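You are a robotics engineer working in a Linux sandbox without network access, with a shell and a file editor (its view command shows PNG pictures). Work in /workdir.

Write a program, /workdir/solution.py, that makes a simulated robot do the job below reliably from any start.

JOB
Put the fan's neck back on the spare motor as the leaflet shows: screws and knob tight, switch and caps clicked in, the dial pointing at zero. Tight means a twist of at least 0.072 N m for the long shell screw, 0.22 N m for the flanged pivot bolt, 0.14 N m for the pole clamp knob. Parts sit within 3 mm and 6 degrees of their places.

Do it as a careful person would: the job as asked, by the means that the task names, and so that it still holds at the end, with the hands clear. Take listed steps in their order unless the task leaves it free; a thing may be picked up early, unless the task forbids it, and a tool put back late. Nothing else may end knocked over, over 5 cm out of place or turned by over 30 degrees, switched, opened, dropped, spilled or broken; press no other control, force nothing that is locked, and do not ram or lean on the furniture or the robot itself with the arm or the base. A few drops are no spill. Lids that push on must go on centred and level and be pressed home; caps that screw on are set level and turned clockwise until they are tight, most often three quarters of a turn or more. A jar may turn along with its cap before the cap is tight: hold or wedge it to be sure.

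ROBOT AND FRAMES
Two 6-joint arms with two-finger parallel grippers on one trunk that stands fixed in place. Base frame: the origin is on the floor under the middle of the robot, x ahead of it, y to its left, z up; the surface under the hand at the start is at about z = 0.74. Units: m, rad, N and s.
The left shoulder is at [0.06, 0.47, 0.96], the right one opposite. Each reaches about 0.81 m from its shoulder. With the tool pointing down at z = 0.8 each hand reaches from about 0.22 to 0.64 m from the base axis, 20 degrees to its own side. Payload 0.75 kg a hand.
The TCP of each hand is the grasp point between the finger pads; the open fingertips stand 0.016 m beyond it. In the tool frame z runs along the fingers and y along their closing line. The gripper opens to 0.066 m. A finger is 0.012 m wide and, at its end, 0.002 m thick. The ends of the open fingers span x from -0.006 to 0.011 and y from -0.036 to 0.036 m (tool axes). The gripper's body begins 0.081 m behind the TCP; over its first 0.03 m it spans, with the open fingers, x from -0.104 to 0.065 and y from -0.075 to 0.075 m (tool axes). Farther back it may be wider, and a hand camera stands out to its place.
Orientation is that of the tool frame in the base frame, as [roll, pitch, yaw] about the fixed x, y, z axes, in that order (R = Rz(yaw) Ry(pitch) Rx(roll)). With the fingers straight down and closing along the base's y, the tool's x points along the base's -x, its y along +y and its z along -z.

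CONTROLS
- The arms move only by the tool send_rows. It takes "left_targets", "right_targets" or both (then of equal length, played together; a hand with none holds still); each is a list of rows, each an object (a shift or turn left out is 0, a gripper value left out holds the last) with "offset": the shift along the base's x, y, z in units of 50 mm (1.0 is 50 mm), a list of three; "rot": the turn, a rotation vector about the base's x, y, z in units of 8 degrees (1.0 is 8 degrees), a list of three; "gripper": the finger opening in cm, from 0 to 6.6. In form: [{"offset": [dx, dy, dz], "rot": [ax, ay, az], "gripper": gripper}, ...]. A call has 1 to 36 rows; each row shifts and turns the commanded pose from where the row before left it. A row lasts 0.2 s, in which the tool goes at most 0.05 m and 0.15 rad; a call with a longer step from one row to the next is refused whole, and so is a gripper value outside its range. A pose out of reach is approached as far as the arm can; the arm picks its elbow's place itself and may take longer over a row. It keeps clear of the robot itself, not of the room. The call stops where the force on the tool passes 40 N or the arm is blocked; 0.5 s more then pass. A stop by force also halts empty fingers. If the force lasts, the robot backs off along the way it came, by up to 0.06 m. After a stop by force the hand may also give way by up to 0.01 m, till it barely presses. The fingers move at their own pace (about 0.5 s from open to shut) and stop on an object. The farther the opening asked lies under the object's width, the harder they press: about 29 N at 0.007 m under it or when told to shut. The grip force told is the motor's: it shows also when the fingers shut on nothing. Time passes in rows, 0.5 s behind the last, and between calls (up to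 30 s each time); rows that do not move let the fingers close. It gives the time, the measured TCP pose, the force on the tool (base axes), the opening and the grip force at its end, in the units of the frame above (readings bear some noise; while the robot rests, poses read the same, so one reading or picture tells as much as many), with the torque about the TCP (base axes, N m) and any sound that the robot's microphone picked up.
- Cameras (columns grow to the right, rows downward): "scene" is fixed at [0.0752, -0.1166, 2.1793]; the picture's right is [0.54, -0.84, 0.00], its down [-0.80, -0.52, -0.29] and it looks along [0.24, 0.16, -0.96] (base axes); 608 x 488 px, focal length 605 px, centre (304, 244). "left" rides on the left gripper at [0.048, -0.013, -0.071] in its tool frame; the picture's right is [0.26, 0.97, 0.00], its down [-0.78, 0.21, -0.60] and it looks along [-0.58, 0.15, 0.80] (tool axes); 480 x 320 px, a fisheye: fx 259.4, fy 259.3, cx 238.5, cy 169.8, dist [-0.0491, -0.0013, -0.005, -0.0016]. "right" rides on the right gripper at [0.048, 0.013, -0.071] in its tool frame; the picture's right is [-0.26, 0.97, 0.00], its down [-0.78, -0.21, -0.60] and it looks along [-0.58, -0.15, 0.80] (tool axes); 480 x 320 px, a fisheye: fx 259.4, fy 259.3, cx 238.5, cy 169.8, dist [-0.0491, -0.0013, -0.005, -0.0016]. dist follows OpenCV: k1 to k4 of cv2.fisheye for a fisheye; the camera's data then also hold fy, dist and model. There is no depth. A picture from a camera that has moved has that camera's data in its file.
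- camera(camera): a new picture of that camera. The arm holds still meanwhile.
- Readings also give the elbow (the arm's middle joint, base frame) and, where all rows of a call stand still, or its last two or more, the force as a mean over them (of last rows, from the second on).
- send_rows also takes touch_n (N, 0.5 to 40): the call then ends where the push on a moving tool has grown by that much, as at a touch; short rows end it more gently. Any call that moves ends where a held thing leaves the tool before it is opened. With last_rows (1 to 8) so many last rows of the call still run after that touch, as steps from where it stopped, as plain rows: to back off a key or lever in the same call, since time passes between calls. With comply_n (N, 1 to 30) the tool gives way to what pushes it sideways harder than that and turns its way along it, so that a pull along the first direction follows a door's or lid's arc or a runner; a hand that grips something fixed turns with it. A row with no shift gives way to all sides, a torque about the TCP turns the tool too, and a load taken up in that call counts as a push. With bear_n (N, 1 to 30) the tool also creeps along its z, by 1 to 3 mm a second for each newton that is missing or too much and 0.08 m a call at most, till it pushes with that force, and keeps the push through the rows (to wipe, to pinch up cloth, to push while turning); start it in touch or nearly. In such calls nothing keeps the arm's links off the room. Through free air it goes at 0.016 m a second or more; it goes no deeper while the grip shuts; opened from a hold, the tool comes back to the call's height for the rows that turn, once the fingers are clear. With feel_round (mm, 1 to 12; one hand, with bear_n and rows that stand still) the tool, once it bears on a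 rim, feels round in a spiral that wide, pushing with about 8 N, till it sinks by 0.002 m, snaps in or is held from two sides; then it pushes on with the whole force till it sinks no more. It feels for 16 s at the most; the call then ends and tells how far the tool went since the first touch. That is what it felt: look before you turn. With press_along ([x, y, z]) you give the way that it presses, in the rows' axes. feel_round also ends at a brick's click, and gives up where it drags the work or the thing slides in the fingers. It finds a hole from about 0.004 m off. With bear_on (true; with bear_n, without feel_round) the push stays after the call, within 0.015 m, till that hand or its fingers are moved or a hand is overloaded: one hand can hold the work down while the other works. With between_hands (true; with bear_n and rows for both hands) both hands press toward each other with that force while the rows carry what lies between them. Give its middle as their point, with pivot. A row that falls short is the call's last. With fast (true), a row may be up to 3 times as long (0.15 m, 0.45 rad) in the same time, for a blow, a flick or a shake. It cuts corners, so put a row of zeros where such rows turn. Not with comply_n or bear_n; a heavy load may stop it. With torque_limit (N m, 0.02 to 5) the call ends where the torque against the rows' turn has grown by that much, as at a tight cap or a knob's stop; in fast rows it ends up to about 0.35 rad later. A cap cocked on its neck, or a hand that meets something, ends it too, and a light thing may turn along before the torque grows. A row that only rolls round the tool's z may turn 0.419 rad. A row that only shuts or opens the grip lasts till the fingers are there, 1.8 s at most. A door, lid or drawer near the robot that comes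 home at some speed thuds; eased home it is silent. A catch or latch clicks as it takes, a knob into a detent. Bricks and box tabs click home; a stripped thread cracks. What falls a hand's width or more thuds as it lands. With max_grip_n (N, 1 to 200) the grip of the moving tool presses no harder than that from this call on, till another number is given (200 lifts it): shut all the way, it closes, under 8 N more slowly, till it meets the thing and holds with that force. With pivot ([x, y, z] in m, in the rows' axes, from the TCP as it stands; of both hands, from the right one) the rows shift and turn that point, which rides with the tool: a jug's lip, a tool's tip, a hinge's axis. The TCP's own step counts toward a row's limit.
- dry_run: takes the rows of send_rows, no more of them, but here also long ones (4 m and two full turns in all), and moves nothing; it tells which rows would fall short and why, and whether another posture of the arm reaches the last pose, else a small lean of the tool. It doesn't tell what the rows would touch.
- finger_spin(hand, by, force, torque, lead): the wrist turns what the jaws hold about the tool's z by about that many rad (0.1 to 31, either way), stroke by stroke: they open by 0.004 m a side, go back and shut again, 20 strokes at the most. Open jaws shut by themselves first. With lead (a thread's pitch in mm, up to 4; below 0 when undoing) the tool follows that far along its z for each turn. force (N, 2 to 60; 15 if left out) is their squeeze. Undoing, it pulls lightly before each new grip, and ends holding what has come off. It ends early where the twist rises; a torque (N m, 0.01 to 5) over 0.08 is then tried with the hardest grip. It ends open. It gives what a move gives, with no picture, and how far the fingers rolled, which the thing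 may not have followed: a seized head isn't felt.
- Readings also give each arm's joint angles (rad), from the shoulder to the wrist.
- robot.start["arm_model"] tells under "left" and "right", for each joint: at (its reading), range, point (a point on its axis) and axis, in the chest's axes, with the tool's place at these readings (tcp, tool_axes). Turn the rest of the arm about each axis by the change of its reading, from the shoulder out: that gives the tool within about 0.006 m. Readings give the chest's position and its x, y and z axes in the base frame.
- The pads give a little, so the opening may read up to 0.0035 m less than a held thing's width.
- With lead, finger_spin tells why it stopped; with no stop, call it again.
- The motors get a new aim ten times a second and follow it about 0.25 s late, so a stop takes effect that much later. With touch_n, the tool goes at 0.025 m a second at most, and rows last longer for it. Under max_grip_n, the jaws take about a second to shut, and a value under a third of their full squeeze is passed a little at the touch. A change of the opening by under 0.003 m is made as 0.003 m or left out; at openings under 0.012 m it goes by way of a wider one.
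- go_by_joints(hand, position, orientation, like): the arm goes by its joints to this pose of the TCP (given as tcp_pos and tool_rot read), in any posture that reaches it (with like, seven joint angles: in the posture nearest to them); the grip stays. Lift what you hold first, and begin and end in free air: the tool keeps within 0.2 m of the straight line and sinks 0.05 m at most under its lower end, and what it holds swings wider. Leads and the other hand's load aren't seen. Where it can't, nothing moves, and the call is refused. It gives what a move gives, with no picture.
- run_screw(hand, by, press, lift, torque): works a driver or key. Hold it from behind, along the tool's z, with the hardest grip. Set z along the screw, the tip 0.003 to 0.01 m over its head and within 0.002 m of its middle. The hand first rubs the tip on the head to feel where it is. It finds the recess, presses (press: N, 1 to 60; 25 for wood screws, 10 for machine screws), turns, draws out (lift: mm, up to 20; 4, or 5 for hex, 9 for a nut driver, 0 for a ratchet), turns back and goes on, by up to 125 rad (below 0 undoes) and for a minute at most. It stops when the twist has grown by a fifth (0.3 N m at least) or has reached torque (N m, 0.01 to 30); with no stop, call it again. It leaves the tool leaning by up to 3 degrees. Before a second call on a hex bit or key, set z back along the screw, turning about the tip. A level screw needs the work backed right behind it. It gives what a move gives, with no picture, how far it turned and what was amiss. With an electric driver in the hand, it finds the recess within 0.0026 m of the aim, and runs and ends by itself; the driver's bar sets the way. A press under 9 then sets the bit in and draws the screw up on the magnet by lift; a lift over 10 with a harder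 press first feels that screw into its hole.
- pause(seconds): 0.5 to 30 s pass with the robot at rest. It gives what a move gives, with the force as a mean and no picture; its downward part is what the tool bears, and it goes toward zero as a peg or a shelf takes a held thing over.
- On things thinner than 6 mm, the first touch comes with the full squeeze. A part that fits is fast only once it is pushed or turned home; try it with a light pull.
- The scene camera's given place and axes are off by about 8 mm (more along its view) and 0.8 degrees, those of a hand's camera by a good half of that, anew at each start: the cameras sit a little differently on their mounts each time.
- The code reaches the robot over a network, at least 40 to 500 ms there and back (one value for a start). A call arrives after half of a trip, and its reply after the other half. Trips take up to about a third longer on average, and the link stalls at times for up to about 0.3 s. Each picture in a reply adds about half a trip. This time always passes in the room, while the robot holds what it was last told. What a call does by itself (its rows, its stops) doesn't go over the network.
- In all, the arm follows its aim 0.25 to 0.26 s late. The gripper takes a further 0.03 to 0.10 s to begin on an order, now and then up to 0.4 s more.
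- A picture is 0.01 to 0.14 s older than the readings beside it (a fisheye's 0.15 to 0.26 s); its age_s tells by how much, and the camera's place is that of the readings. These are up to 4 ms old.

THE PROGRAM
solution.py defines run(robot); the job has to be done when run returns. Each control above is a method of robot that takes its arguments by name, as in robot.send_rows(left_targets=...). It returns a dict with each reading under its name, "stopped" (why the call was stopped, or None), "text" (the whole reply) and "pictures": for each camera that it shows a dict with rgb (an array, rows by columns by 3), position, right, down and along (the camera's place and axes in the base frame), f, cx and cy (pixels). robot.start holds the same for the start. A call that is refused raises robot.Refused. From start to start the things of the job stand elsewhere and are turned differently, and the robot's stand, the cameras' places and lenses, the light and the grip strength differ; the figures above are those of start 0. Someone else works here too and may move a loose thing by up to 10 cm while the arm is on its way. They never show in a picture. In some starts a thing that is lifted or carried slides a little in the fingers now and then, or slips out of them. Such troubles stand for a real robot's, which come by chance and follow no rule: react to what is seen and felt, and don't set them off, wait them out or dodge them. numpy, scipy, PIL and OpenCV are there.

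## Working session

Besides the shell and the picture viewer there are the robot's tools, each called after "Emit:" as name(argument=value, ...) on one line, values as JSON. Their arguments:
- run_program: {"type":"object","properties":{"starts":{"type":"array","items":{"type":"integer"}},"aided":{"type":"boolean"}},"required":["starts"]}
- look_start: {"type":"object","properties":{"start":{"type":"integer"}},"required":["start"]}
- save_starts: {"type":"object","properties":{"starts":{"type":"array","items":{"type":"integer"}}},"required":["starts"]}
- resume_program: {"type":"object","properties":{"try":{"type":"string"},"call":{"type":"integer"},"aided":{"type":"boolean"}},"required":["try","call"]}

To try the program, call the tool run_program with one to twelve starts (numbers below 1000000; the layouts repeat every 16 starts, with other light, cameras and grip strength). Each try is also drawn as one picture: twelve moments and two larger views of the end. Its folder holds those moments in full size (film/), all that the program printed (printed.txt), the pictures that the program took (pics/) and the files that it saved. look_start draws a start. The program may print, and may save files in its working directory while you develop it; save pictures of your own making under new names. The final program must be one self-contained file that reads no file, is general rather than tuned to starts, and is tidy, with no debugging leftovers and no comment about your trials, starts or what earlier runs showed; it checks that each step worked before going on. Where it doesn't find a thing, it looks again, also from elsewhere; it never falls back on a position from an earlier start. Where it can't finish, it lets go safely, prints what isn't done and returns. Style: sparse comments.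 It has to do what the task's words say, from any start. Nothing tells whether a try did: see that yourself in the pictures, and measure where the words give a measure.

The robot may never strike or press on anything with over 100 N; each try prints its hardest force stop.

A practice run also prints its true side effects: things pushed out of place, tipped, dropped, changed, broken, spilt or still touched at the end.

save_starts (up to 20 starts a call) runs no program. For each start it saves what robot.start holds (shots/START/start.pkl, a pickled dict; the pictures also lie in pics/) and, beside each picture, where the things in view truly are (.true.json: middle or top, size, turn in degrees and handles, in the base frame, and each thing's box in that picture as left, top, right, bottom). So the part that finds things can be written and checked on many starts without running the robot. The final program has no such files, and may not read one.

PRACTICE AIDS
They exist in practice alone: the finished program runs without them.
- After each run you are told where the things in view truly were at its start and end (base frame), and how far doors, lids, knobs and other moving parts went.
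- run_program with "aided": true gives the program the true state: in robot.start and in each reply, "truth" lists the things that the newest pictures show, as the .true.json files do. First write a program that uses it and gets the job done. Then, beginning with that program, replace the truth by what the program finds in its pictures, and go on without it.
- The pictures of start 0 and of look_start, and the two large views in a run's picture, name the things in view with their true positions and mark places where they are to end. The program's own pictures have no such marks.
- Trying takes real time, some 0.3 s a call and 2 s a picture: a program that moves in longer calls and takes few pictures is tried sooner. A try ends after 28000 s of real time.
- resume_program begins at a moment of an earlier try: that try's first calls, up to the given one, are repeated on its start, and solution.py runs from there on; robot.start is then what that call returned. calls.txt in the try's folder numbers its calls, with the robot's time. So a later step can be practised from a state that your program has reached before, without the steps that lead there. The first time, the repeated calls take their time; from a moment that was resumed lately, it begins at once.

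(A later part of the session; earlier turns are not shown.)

View /workdir/v/a.png

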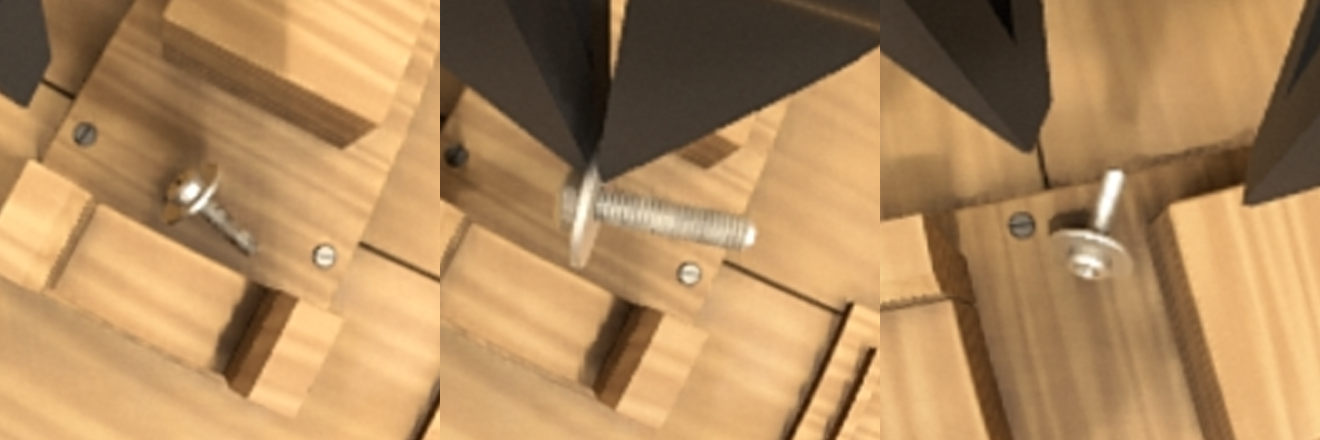

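```bash
cd /workdir; ls; ls src dev; wc -l src/*
```

```text
cases
dev
pics
runs
shots
solution.py
src
src_031
src_033
src_034
src_035
src_037
src_038
src_040
start0
v
dev:
L
a2.py
a3.py
a4.py
a5.py
a6.py
a7.py
a8.py
aid.py
am.pkl
am.py
am2.py
am3.py
ba.py
base0.py
col0.py
d1.py
e1.py
e2.py
e3.py
e4.py
ed.py
fing.pkl
found
fr.py
g1.py
g2.py
g3.py
g4.py
g5.py
g6.py
g7.py
g8.py
g9.py
hooks.py
j1.py
j2.py
k1.py
k2.py
k3.py
k4.py
k5.py
k6.py
k7.py
kin0.py
lg.py
lib.py
m_aided.py
m_e5.py
m_hand.py
m_job.py
m_rec.py
m_x.py
mk.py
ov.py
p1.py
p10.py
p11.py
p12.py
p13.py
p14.py
p15.py
p2.py
p3.py
p4.py
p5.py
p6.py
p7.py
p8.py
p9.py
q.py
refit.py
replay.py
s1.py
s10.py
s11.py
s12.py
s2.py
s3.py
s4.py
s5.py
s6.py
s7.py
s8.py
s9.py
sfm.py
smoke.py
smoke2.py
state_5_0.pkl
state_5_11.pkl
state_5_7.pkl
sw.py
t1.py
t2.py
t3.py
t4.py
t5.py
t6.py
t7.py
t8.py
t9.py
tl.py
u1.py
u2.py
u3.py
u4.py
u5.py
vis0.py
w1.py
w2.py
w3.py
w4.py
w5.py
w6.py
x1.py
x2.py
x3.py
x4.py
x5.py
x6.py
x7.py
x8.py
x9.py

src:
a_geom.py
b_shapes.py
c_vision.py
d_arm.py
e_parts.py
f_room.py
g_hands.py
h_search.py
i_driver.py
j_job.py
   307 src/a_geom.py
   196 src/b_shapes.py
   194 src/c_vision.py
   370 src/d_arm.py
   166 src/e_parts.py
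   202 src/f_room.py
   278 src/g_hands.py
   339 src/h_search.py
   261 src/i_driver.py
   214 src/j_job.py
  2527 total
```

```bash
cd /workdir; W=165 dev/L 040_start172 "STEP sleeve" "STEP screw1" | head -150
```

```text
291 429s STEP sleeve real 303 cpu 50
291 429s route pole sleeve 8.34 left via tilt 53 slope -19 w 52 open 66
294 447s refine pole sleeve n 106 score 0.67 moved 1.4,0.1,0.5 -0.3,-0.0,-0.7 est-true 2.6,0.5,-0.3 tilt 90/0 yaw -27/-171.0
303 456s gripped -0.7,-1.8,-0.3 rot -0.4,0.0,-0.0 F -8.1,7.5,6.6 w 57.2 z 28.2
305 458s grasp pole sleeve n 141 score 0.71 moved -1.3,0.6,-0.7 18.3,0.1,1.9 est-true 0.1,0.8,-0.2 tilt 91/1 yaw 86/-171.0
306 461s TEXT stopped in row 3 (left hand): the held thing left the tool; the commanded pose is now the measured one
307 462s TROUBLE the left arm was stopped
322 494s rack 0.34 151
322 494s rack 0.50 145
322 494s route pole sleeve 7.32 left via tilt 49 slope -5 w 32 open 42
328 521s refine pole sleeve n 147 score 0.57 moved 0.2,-0.2,0.0 0.0,-0.1,0.1 est-true 0.2,-0.2,-0.8 tilt 90/137 yaw -168/109.0
340 533s gripped -0.7,0.7,-0.6 rot -0.2,-0.1,0.5 F -2.7,1.7,4.0 w 31.1 z 26.0
342 534s grasp pole sleeve n 229 score 0.42 moved -0.6,2.6,1.4 0.3,1.0,7.2 est-true -0.4,-0.1,1.7 tilt 94/140 yaw -36/109.0
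342 534s TROUBLE there is no clear way
345 541s grasp pole sleeve n 281 score 0.53 moved 0.2,-0.2,-2.1 -0.9,2.9,-0.1 est-true 0.5,-0.6,0.1 tilt 98/140 yaw -19/112.0
360 574s refine pole sleeve n 226 score 0.57 moved -2.4,-1.6,-0.0 -0.0,0.0,-6.3 est-true -0.1,0.0,-0.1 tilt 90/156 yaw 132/-49.0
360 574s route pole sleeve 0.10 left direct tilt 0 slope 0 w 32 open 39
364 583s refine pole sleeve n 268 score 0.63 moved 0.4,0.1,0.1 -0.2,0.2,-0.2 est-true 0.3,0.2,-0.0 tilt 90/156 yaw 131/-49.0
370 590s gripped 0.4,-2.7,-0.0 rot -0.1,-0.1,-0.4 F -5.9,5.2,4.1 w 30.7 z 28.9
372 591s grasp pole sleeve n 284 score 0.50 moved -0.2,-0.4,0.1 0.2,-0.2,-0.0 est-true 0.8,-0.4,-0.2 tilt 90/157 yaw 132/-49.0
375 599s grasp pole sleeve n 285 score 0.56 moved 0.1,-0.1,-0.3 -0.0,-0.1,0.0 est-true 0.3,0.0,-1.2 tilt 90/157 yaw -91/89.0
375 599s refine lower shell n 519 score 0.56 moved -0.1,-0.1,-0.6 -0.2,0.5,-0.1 est-true -0.0,-0.1,-0.7 tilt 0/0 yaw -0/-91.0
386 609s inserted -1.7,-0.8,7.9 rot -0.1,0.4,-0.2 F -1.3,2.4,8.3 w 30.7 z 96.7
390 613s refine pole sleeve n 272 score 0.31 moved -1.4,-1.4,1.2 0.0,0.1,0.0 est-true -0.5,-0.4,-3.2 tilt 91/153 yaw -89/94.0
390 613s refine pole sleeve n 292 score 0.48 moved -0.3,-1.3,3.8 0.0,10.9,-0.5 est-true 0.6,-0.3,-0.6 tilt 101/153 yaw -72/94.0
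396 620s refine pole sleeve n 629 score 0.25 moved 0.9,-1.4,1.7 0.0,2.9,-0.0 est-true 1.8,-0.4,-2.6 tilt 93/153 yaw -84/94.0
396 620s refine pole sleeve n 710 score 0.49 moved -0.2,-1.3,4.0 0.0,10.7,-0.4 est-true 0.7,-0.3,-0.4 tilt 101/153 yaw -72/94.0
396 620s route pole sleeve 0.60 left direct tilt 4 slope -0 w 32 open 39
399 626s refine pole sleeve n 283 score 0.51 moved -0.4,0.5,0.1 0.0,-0.0,0.1 est-true 0.3,0.1,-0.3 tilt 101/153 yaw -72/94.0
407 633s gripped 0.3,-0.4,-0.9 rot -0.1,-0.3,-0.3 F -8.4,6.8,3.1 w 30.9 z 91.7
409 635s grasp pole sleeve n 298 score 0.50 moved 0.9,0.1,0.2 0.2,-0.4,0.8 est-true 0.7,0.0,0.2 tilt 101/153 yaw -72/94.0
412 638s grasp pole sleeve n 300 score 0.49 moved 0.0,0.0,-0.0 -0.0,-0.1,0.0 est-true 0.7,0.6,-0.2 tilt 90/154 yaw -89/89.0
412 638s refine lower shell n 452 score 0.58 moved 0.7,-0.2,-0.1 0.0,0.0,-0.1 est-true 0.6,0.7,-0.6 tilt 0/0 yaw -0/-91.0
423 648s inserted -0.9,1.3,5.1 rot 0.2,0.5,-0.3 F -3.0,4.6,5.1 w 30.9 z 92.7
427 651s refine pole sleeve n 270 score 0.43 moved -0.5,-3.3,-0.3 0.0,-0.3,1.4 est-true 1.0,0.6,-0.7 tilt 90/158 yaw -89/90.0
427 651s refine pole sleeve n 263 score 0.57 moved -1.5,-4.0,3.4 0.0,-0.8,1.3 est-true -0.0,-0.2,3.0 tilt 89/158 yaw -90/90.0
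427 651s RESULT sleeve est-true 1.5,3.8,-0.4 tilt 90/158 yaw -172/90.0
427 651s STEP upper real 484 cpu 91
427 651s route upper shell 0.15 left direct tilt 1 slope 1 w 14 open 21
430 656s refine upper shell n 560 score 0.55 moved -0.8,-0.2,-0.0 -0.7,0.2,0.6 est-true 0.8,0.3,0.4 tilt 0/0 yaw 8/-83.0
436 662s gripped 0.7,0.3,0.4 rot 0.1,-0.4,-0.0 F -2.5,-1.0,5.0 w 13.3 z 38.4
438 664s grasp upper shell n 456 score 0.55 moved -0.2,0.2,-0.6 -0.0,0.2,0.2 est-true 0.1,0.8,-1.0 tilt 0/0 yaw 8/-83.0
439 668s TEXT stopped in row 17 (left hand): the held thing left the tool; the commanded pose is now the measured one
440 669s TROUBLE the left arm was stopped
445 675s refine upper shell n 452 score 0.23 moved 0.5,-0.3,0.3 0.6,-0.4,0.9 est-true -4.9,-9.2,-11.7 tilt 1/18 yaw 1/-105.0
445 675s refine upper shell n 473 score 0.25 moved 2.1,4.6,6.1 -9.2,-9.5,-8.9 est-true -3.3,-4.4,-5.9 tilt 13/18 yaw -8/-105.0
445 675s RESULT upper est-true -5.4,-8.9,-12.0 tilt 0/18 yaw -0/-105.0
445 675s STEP screw1 real 500 cpu 91
```

```bash
cd /workdir; cat src/j_job.py
```

```text
mk.py final [path] written
Run 038 (128 129 131 133 135 136 138-143 aided): OK 129,138,139,141,142,143; switch insertion loops 128,131,135,140; bolt 133; dial 136
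fixed: switch stays (0,-90), same_side_up, mistaken
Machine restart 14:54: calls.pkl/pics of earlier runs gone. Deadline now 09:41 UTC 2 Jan
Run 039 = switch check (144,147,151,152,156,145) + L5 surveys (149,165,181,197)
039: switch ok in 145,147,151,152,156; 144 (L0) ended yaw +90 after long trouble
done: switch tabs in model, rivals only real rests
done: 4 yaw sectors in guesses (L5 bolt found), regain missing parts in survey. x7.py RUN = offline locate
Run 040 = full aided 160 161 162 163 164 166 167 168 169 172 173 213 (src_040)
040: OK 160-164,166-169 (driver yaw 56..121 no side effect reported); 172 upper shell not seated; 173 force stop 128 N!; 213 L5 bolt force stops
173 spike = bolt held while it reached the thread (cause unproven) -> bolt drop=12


# ---------------------------------------------------------------- the job

PUSH = 32
TIGHTENED_AFTER = dict(screw2=("screw1", "screw2"), bolt=("bolt",))


class Job(Driving):
    def insert(self, arm, key, goal):
        """Sets the held part into its seat, feeling round for it where it doesn't go in; tells whether it did."""
        part, seat = arm.held, SEATS[key]
        spin = max(part.turns, key=lambda spin: np.trace(inv(goal) @ self.seat_of(key) @ spin))
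        self.go(arm, self.hover(arm, goal @ inv(arm.grasp), arm.width, seat.entry - seat.drop + 18 * MM))
        arm.clicked = False
        for _ in range(12):
            self.check_seat(arm, key)
            goal = self.placing(arm, pose(peck(part.misses) + EZ * seat.drop) @ self.seat_of(key) @ spin[None], seat.lead)
            if goal is None:
                break
            T, lead = lifted(goal, -seat.drop) @ inv(arm.grasp), apply(arm.grasp, seat.lead)
            self.come_down(arm, lifted(T, seat.entry), 4 * MM, lead)
            note("picture", arm)
            arm.dip(lifted(T, seat.entry - 2.5 * MM), lead, 2)
            self.sink(arm, arm.height(T, lead) - (seat.drop or -1.5 * MM), lead)
            note("inserted", arm, T, lead)
            if arm.clicked or arm.height(T, lead) < seat.inside:
                if seat.push:
                    self.press(arm, PUSH, lead)
                    note("inserted", arm, T, lead)
                if seat.shallow and not arm.clicked:
                    break
                self.withdraw(arm)
                part.T, part.wound = self.seat_of(key) @ spin, 0
                return True
            part.misses += 1
            arm.glide(lifted(T, seat.entry + (8 + 6 * part.slender) * MM))
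        arm.glide(self.hover(arm, arm.tool, arm.width, 10 * MM))
        return False

    def press_home(self, key):
        """Presses on a part's top with the fingertips; tells whether it clicked."""
        height, opening = SEATS[key].push
        arm, T = self.stance(apply(self.seat_of(key), EZ * height))
        self.go(arm, self.hover(arm, T, opening), opening)
        self.come_down(arm, T, 8 * MM, TIP, within=1 * MM)
        arm.clicked = False
        self.sink(arm, 10 * MM, TIP)
        self.press(arm, PUSH, TIP)
        note("inserted", arm, T, TIP)
        self.withdraw(arm)
        return arm.clicked

    def seated(self, arm, key):
        """Looks whether a part sits in its place, in doubt from other sides too; if not, its pose is what the pictures show."""
        part, seat, pictures = self.parts[key], SEATS[key], [self.look(arm)]
        T = lifted(part.T, seat.thread.proud(part.wound) if seat.thread else 0)
        for again in (True, False):
            home, astray = (Fit(part.shape, T, part.doubt(T, *doubt), pictures, self.things(part), (3, 2, 1))
                            for doubt in (((0.6, 0.6, 0.6 + 2 * bool(seat.thread)), 1), (3, 6)))
            note("refine", part, pictures, home)
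            note("refine", part, pictures, astray)
            near = norm(apply(astray.T - T, part.shape.middle)) < 2.5 * MM and angle(astray.T[:3, 2], T[:3, 2]) < 5
            good = home.score > max(0.15, 0.75 * astray.score) or near and astray.score > 0.2
            if good or not again:
                part.T = home.T if good else astray.T
                return good
            top = np.r_[apply(T, part.shape.middle)[:2], apply(T, part.points)[:, 2].max() + 15 * MM]
            pictures += self.tour(top[None], np.ones(1), 2, 0.12)

    def confirm(self, arm, key):
        self.parts[key].fitted = self.seated(arm, key) and (not SEATS[key].push or self.press_home(key))
        return self.parts[key].fitted

    def seats(self, key):
        return lifted(self.seat_of(key), SEATS[key].drop) @ self.parts[key].turns

    def advance(self, key):
        """Moves a part one leg toward its seat; tells whether it is in there now."""
        part, seat = self.parts[key], SEATS[key]
        if part.fitted:
            return True
        if part.T is None:
            self.regain(part)
        take, stops = self.route(part, self.seats(key))
        note("route", part, take, stops)
        if not np.isfinite(take.cost):
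            return self.make_room(key)
        if not self.take(part, take):
            return False
        goal = None if stops else self.placing(take.arm, self.seats(key), seat.lead)
        if goal is None or not self.insert(take.arm, key, goal):
            self.set_down(take.arm, stops or self.stops(part, self.seats(key), self.things()))
            if goal is not None and part.mistaken:
                self.regain(part)
            return False
        part.fitted = take.arm.clicked
        return part.fitted or self.confirm(take.arm, key)

    def move_aside(self, key, obstacles=()):
        part = self.parts[key]
        take = self.snatch(part, self.things(part))
        note("route", part, take, True)
        if not np.isfinite(take.cost):
            return self.make_room(key)
        things = [*self.things(), *obstacles]
        if not self.take(part, take):
            return False
        poses, there, _ = self.stops(part, part.T[None], things, (0.3, 0.38, -0.25))
        self.set_down(take.arm, (poses, there, 3 * (poses[:, 0, 2, 2] != part.stays[0][2, 2])))
        return True

    def make_room(self, key):
        """Moves the loose part aside that lies nearest to one which can't be taken."""
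        part = self.parts[key]
        gaps = {k: self.distance(apply(part.T, part.points), [(p.shape, p.T)]).min() for k, p in self.parts.items()
                if p is not part and p.T is not None and not p.fitted and k not in SCREW_HOLES}
        for other in sorted(gaps, key=gaps.get):
            if gaps[other] < FAR and np.isfinite(self.snatch(self.parts[other], self.things(self.parts[other])).cost):
                self.persist(other, self.move_aside)
                return False
        raise Trouble(f"there is no way to take the {part.name}")

    def clear_cradle(self):
        """Moves the parts aside that the shells would come to stand over."""
        lower = self.seat_of("lower")
        shells = [(self.parts["lower"].shape, lower), (self.parts["upper"].shape, lower @ SEATS["upper"].T)]
        fixed = self.things(*self.parts.values())
        for key, part in self.parts.items():
            if part.T is None or part.fitted or key in ("lower", *SCREW_HOLES):
                continue
            if self.distance(apply(part.T, part.points), shells, 0.13).min() < 0.12:
                later = self.snatch(part, fixed + shells[:1 + (SEATS[key].base != "lower")], 4)
                if later.cost > self.snatch(part, fixed, 4).cost + 2:
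                    self.persist(key, functools.partial(self.move_aside, obstacles=shells))

    def recover(self, key):
        """Frees the hands after a mishap, and finds the part again."""
        part, arm = self.parts[key], self.busy
        holders = [arm for arm in self.arms if arm.held is self.driver]
        if holders:
            if holders[0].width < EMPTY:
                raise Trouble("the screwdriver has dropped")
            if holders == [arm]:
                arm.rise(12 * MM)
            return
        if arm.held is not None:
            arm.grip(0)
            if arm.width > EMPTY:
                arm.glide(self.hover(arm, arm.tool, arm.width, 10 * MM))
                self.check_grasp(arm, self.look(arm))
                return self.set_down(arm, self.stops(part, self.seats(key), self.things()))
        self.withdraw(arm)
        if part.T is not None and not part.fitted and norm(apply(part.T - self.seat_of(key), part.shape.middle)[:2]) < 8 * MM:
            part.T = max(self.seat_of(key) @ part.turns, key=lambda T: np.trace(inv(T) @ part.T))
            self.confirm(arm, key)
        if not part.fitted:
            self.regain(part)

    def persist(self, key, step):
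        """Repeats a step till it tells that it is done, recovering from mishaps between."""
        mishaps, troubled = [], False
        note("key", key)
        for _ in range(12):
            try:
                if troubled:
                    self.recover(key)
                troubled = False
                if step(key):
                    return
            except (Trouble, self.robot.Refused) as trouble:
                note("TROUBLE", trouble)
                mishaps.append(trouble)
                troubled = True
                if len(mishaps) > 4:
                    break
        raise Trouble(mishaps[-1] if mishaps else f"the {self.parts[key].name} doesn't go into its place")

    def mount(self, key):
        return self.advance(key) and (not SEATS[key].thread or self.twirl(key))

    def fit_part(self, key):
        if key == "lower":
            self.clear_cradle()
        self.persist(key, self.mount)
        for fastener in TIGHTENED_AFTER.get(key, ()):
            note("snapshot", "drive_" + fastener)
            self.persist(fastener, self.drive)
        self.persist(key, lambda _: self.stow_driver())

    def clear_hands(self):
        """Puts away whatever the hands hold, and takes them clear of the work."""
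        with contextlib.suppress(Trouble, self.robot.Refused):
            self.stow_driver()
        for arm in sorted(self.arms, key=lambda arm: arm is not self.busy):
            self.busy = arm
            with contextlib.suppress(Trouble, self.robot.Refused):
                if arm.held is not None:
                    self.set_down(arm, self.stops(arm.held, arm.held.T[None], self.things()))
            with contextlib.suppress(Trouble, self.robot.Refused):
                self.park(arm)


def run(robot):
    job, steps = Job(robot), list(SEATS)
    try:
        job.survey()
        while steps:
            job.fit_part(steps[0])
            steps.pop(0)
        print("The neck is on the motor.")
    except (Trouble, robot.Refused) as trouble:
        print(f"Stopped: {trouble}. Not done: {', '.join(job.parts[key].name for key in steps)}.")
    job.clear_hands()
```

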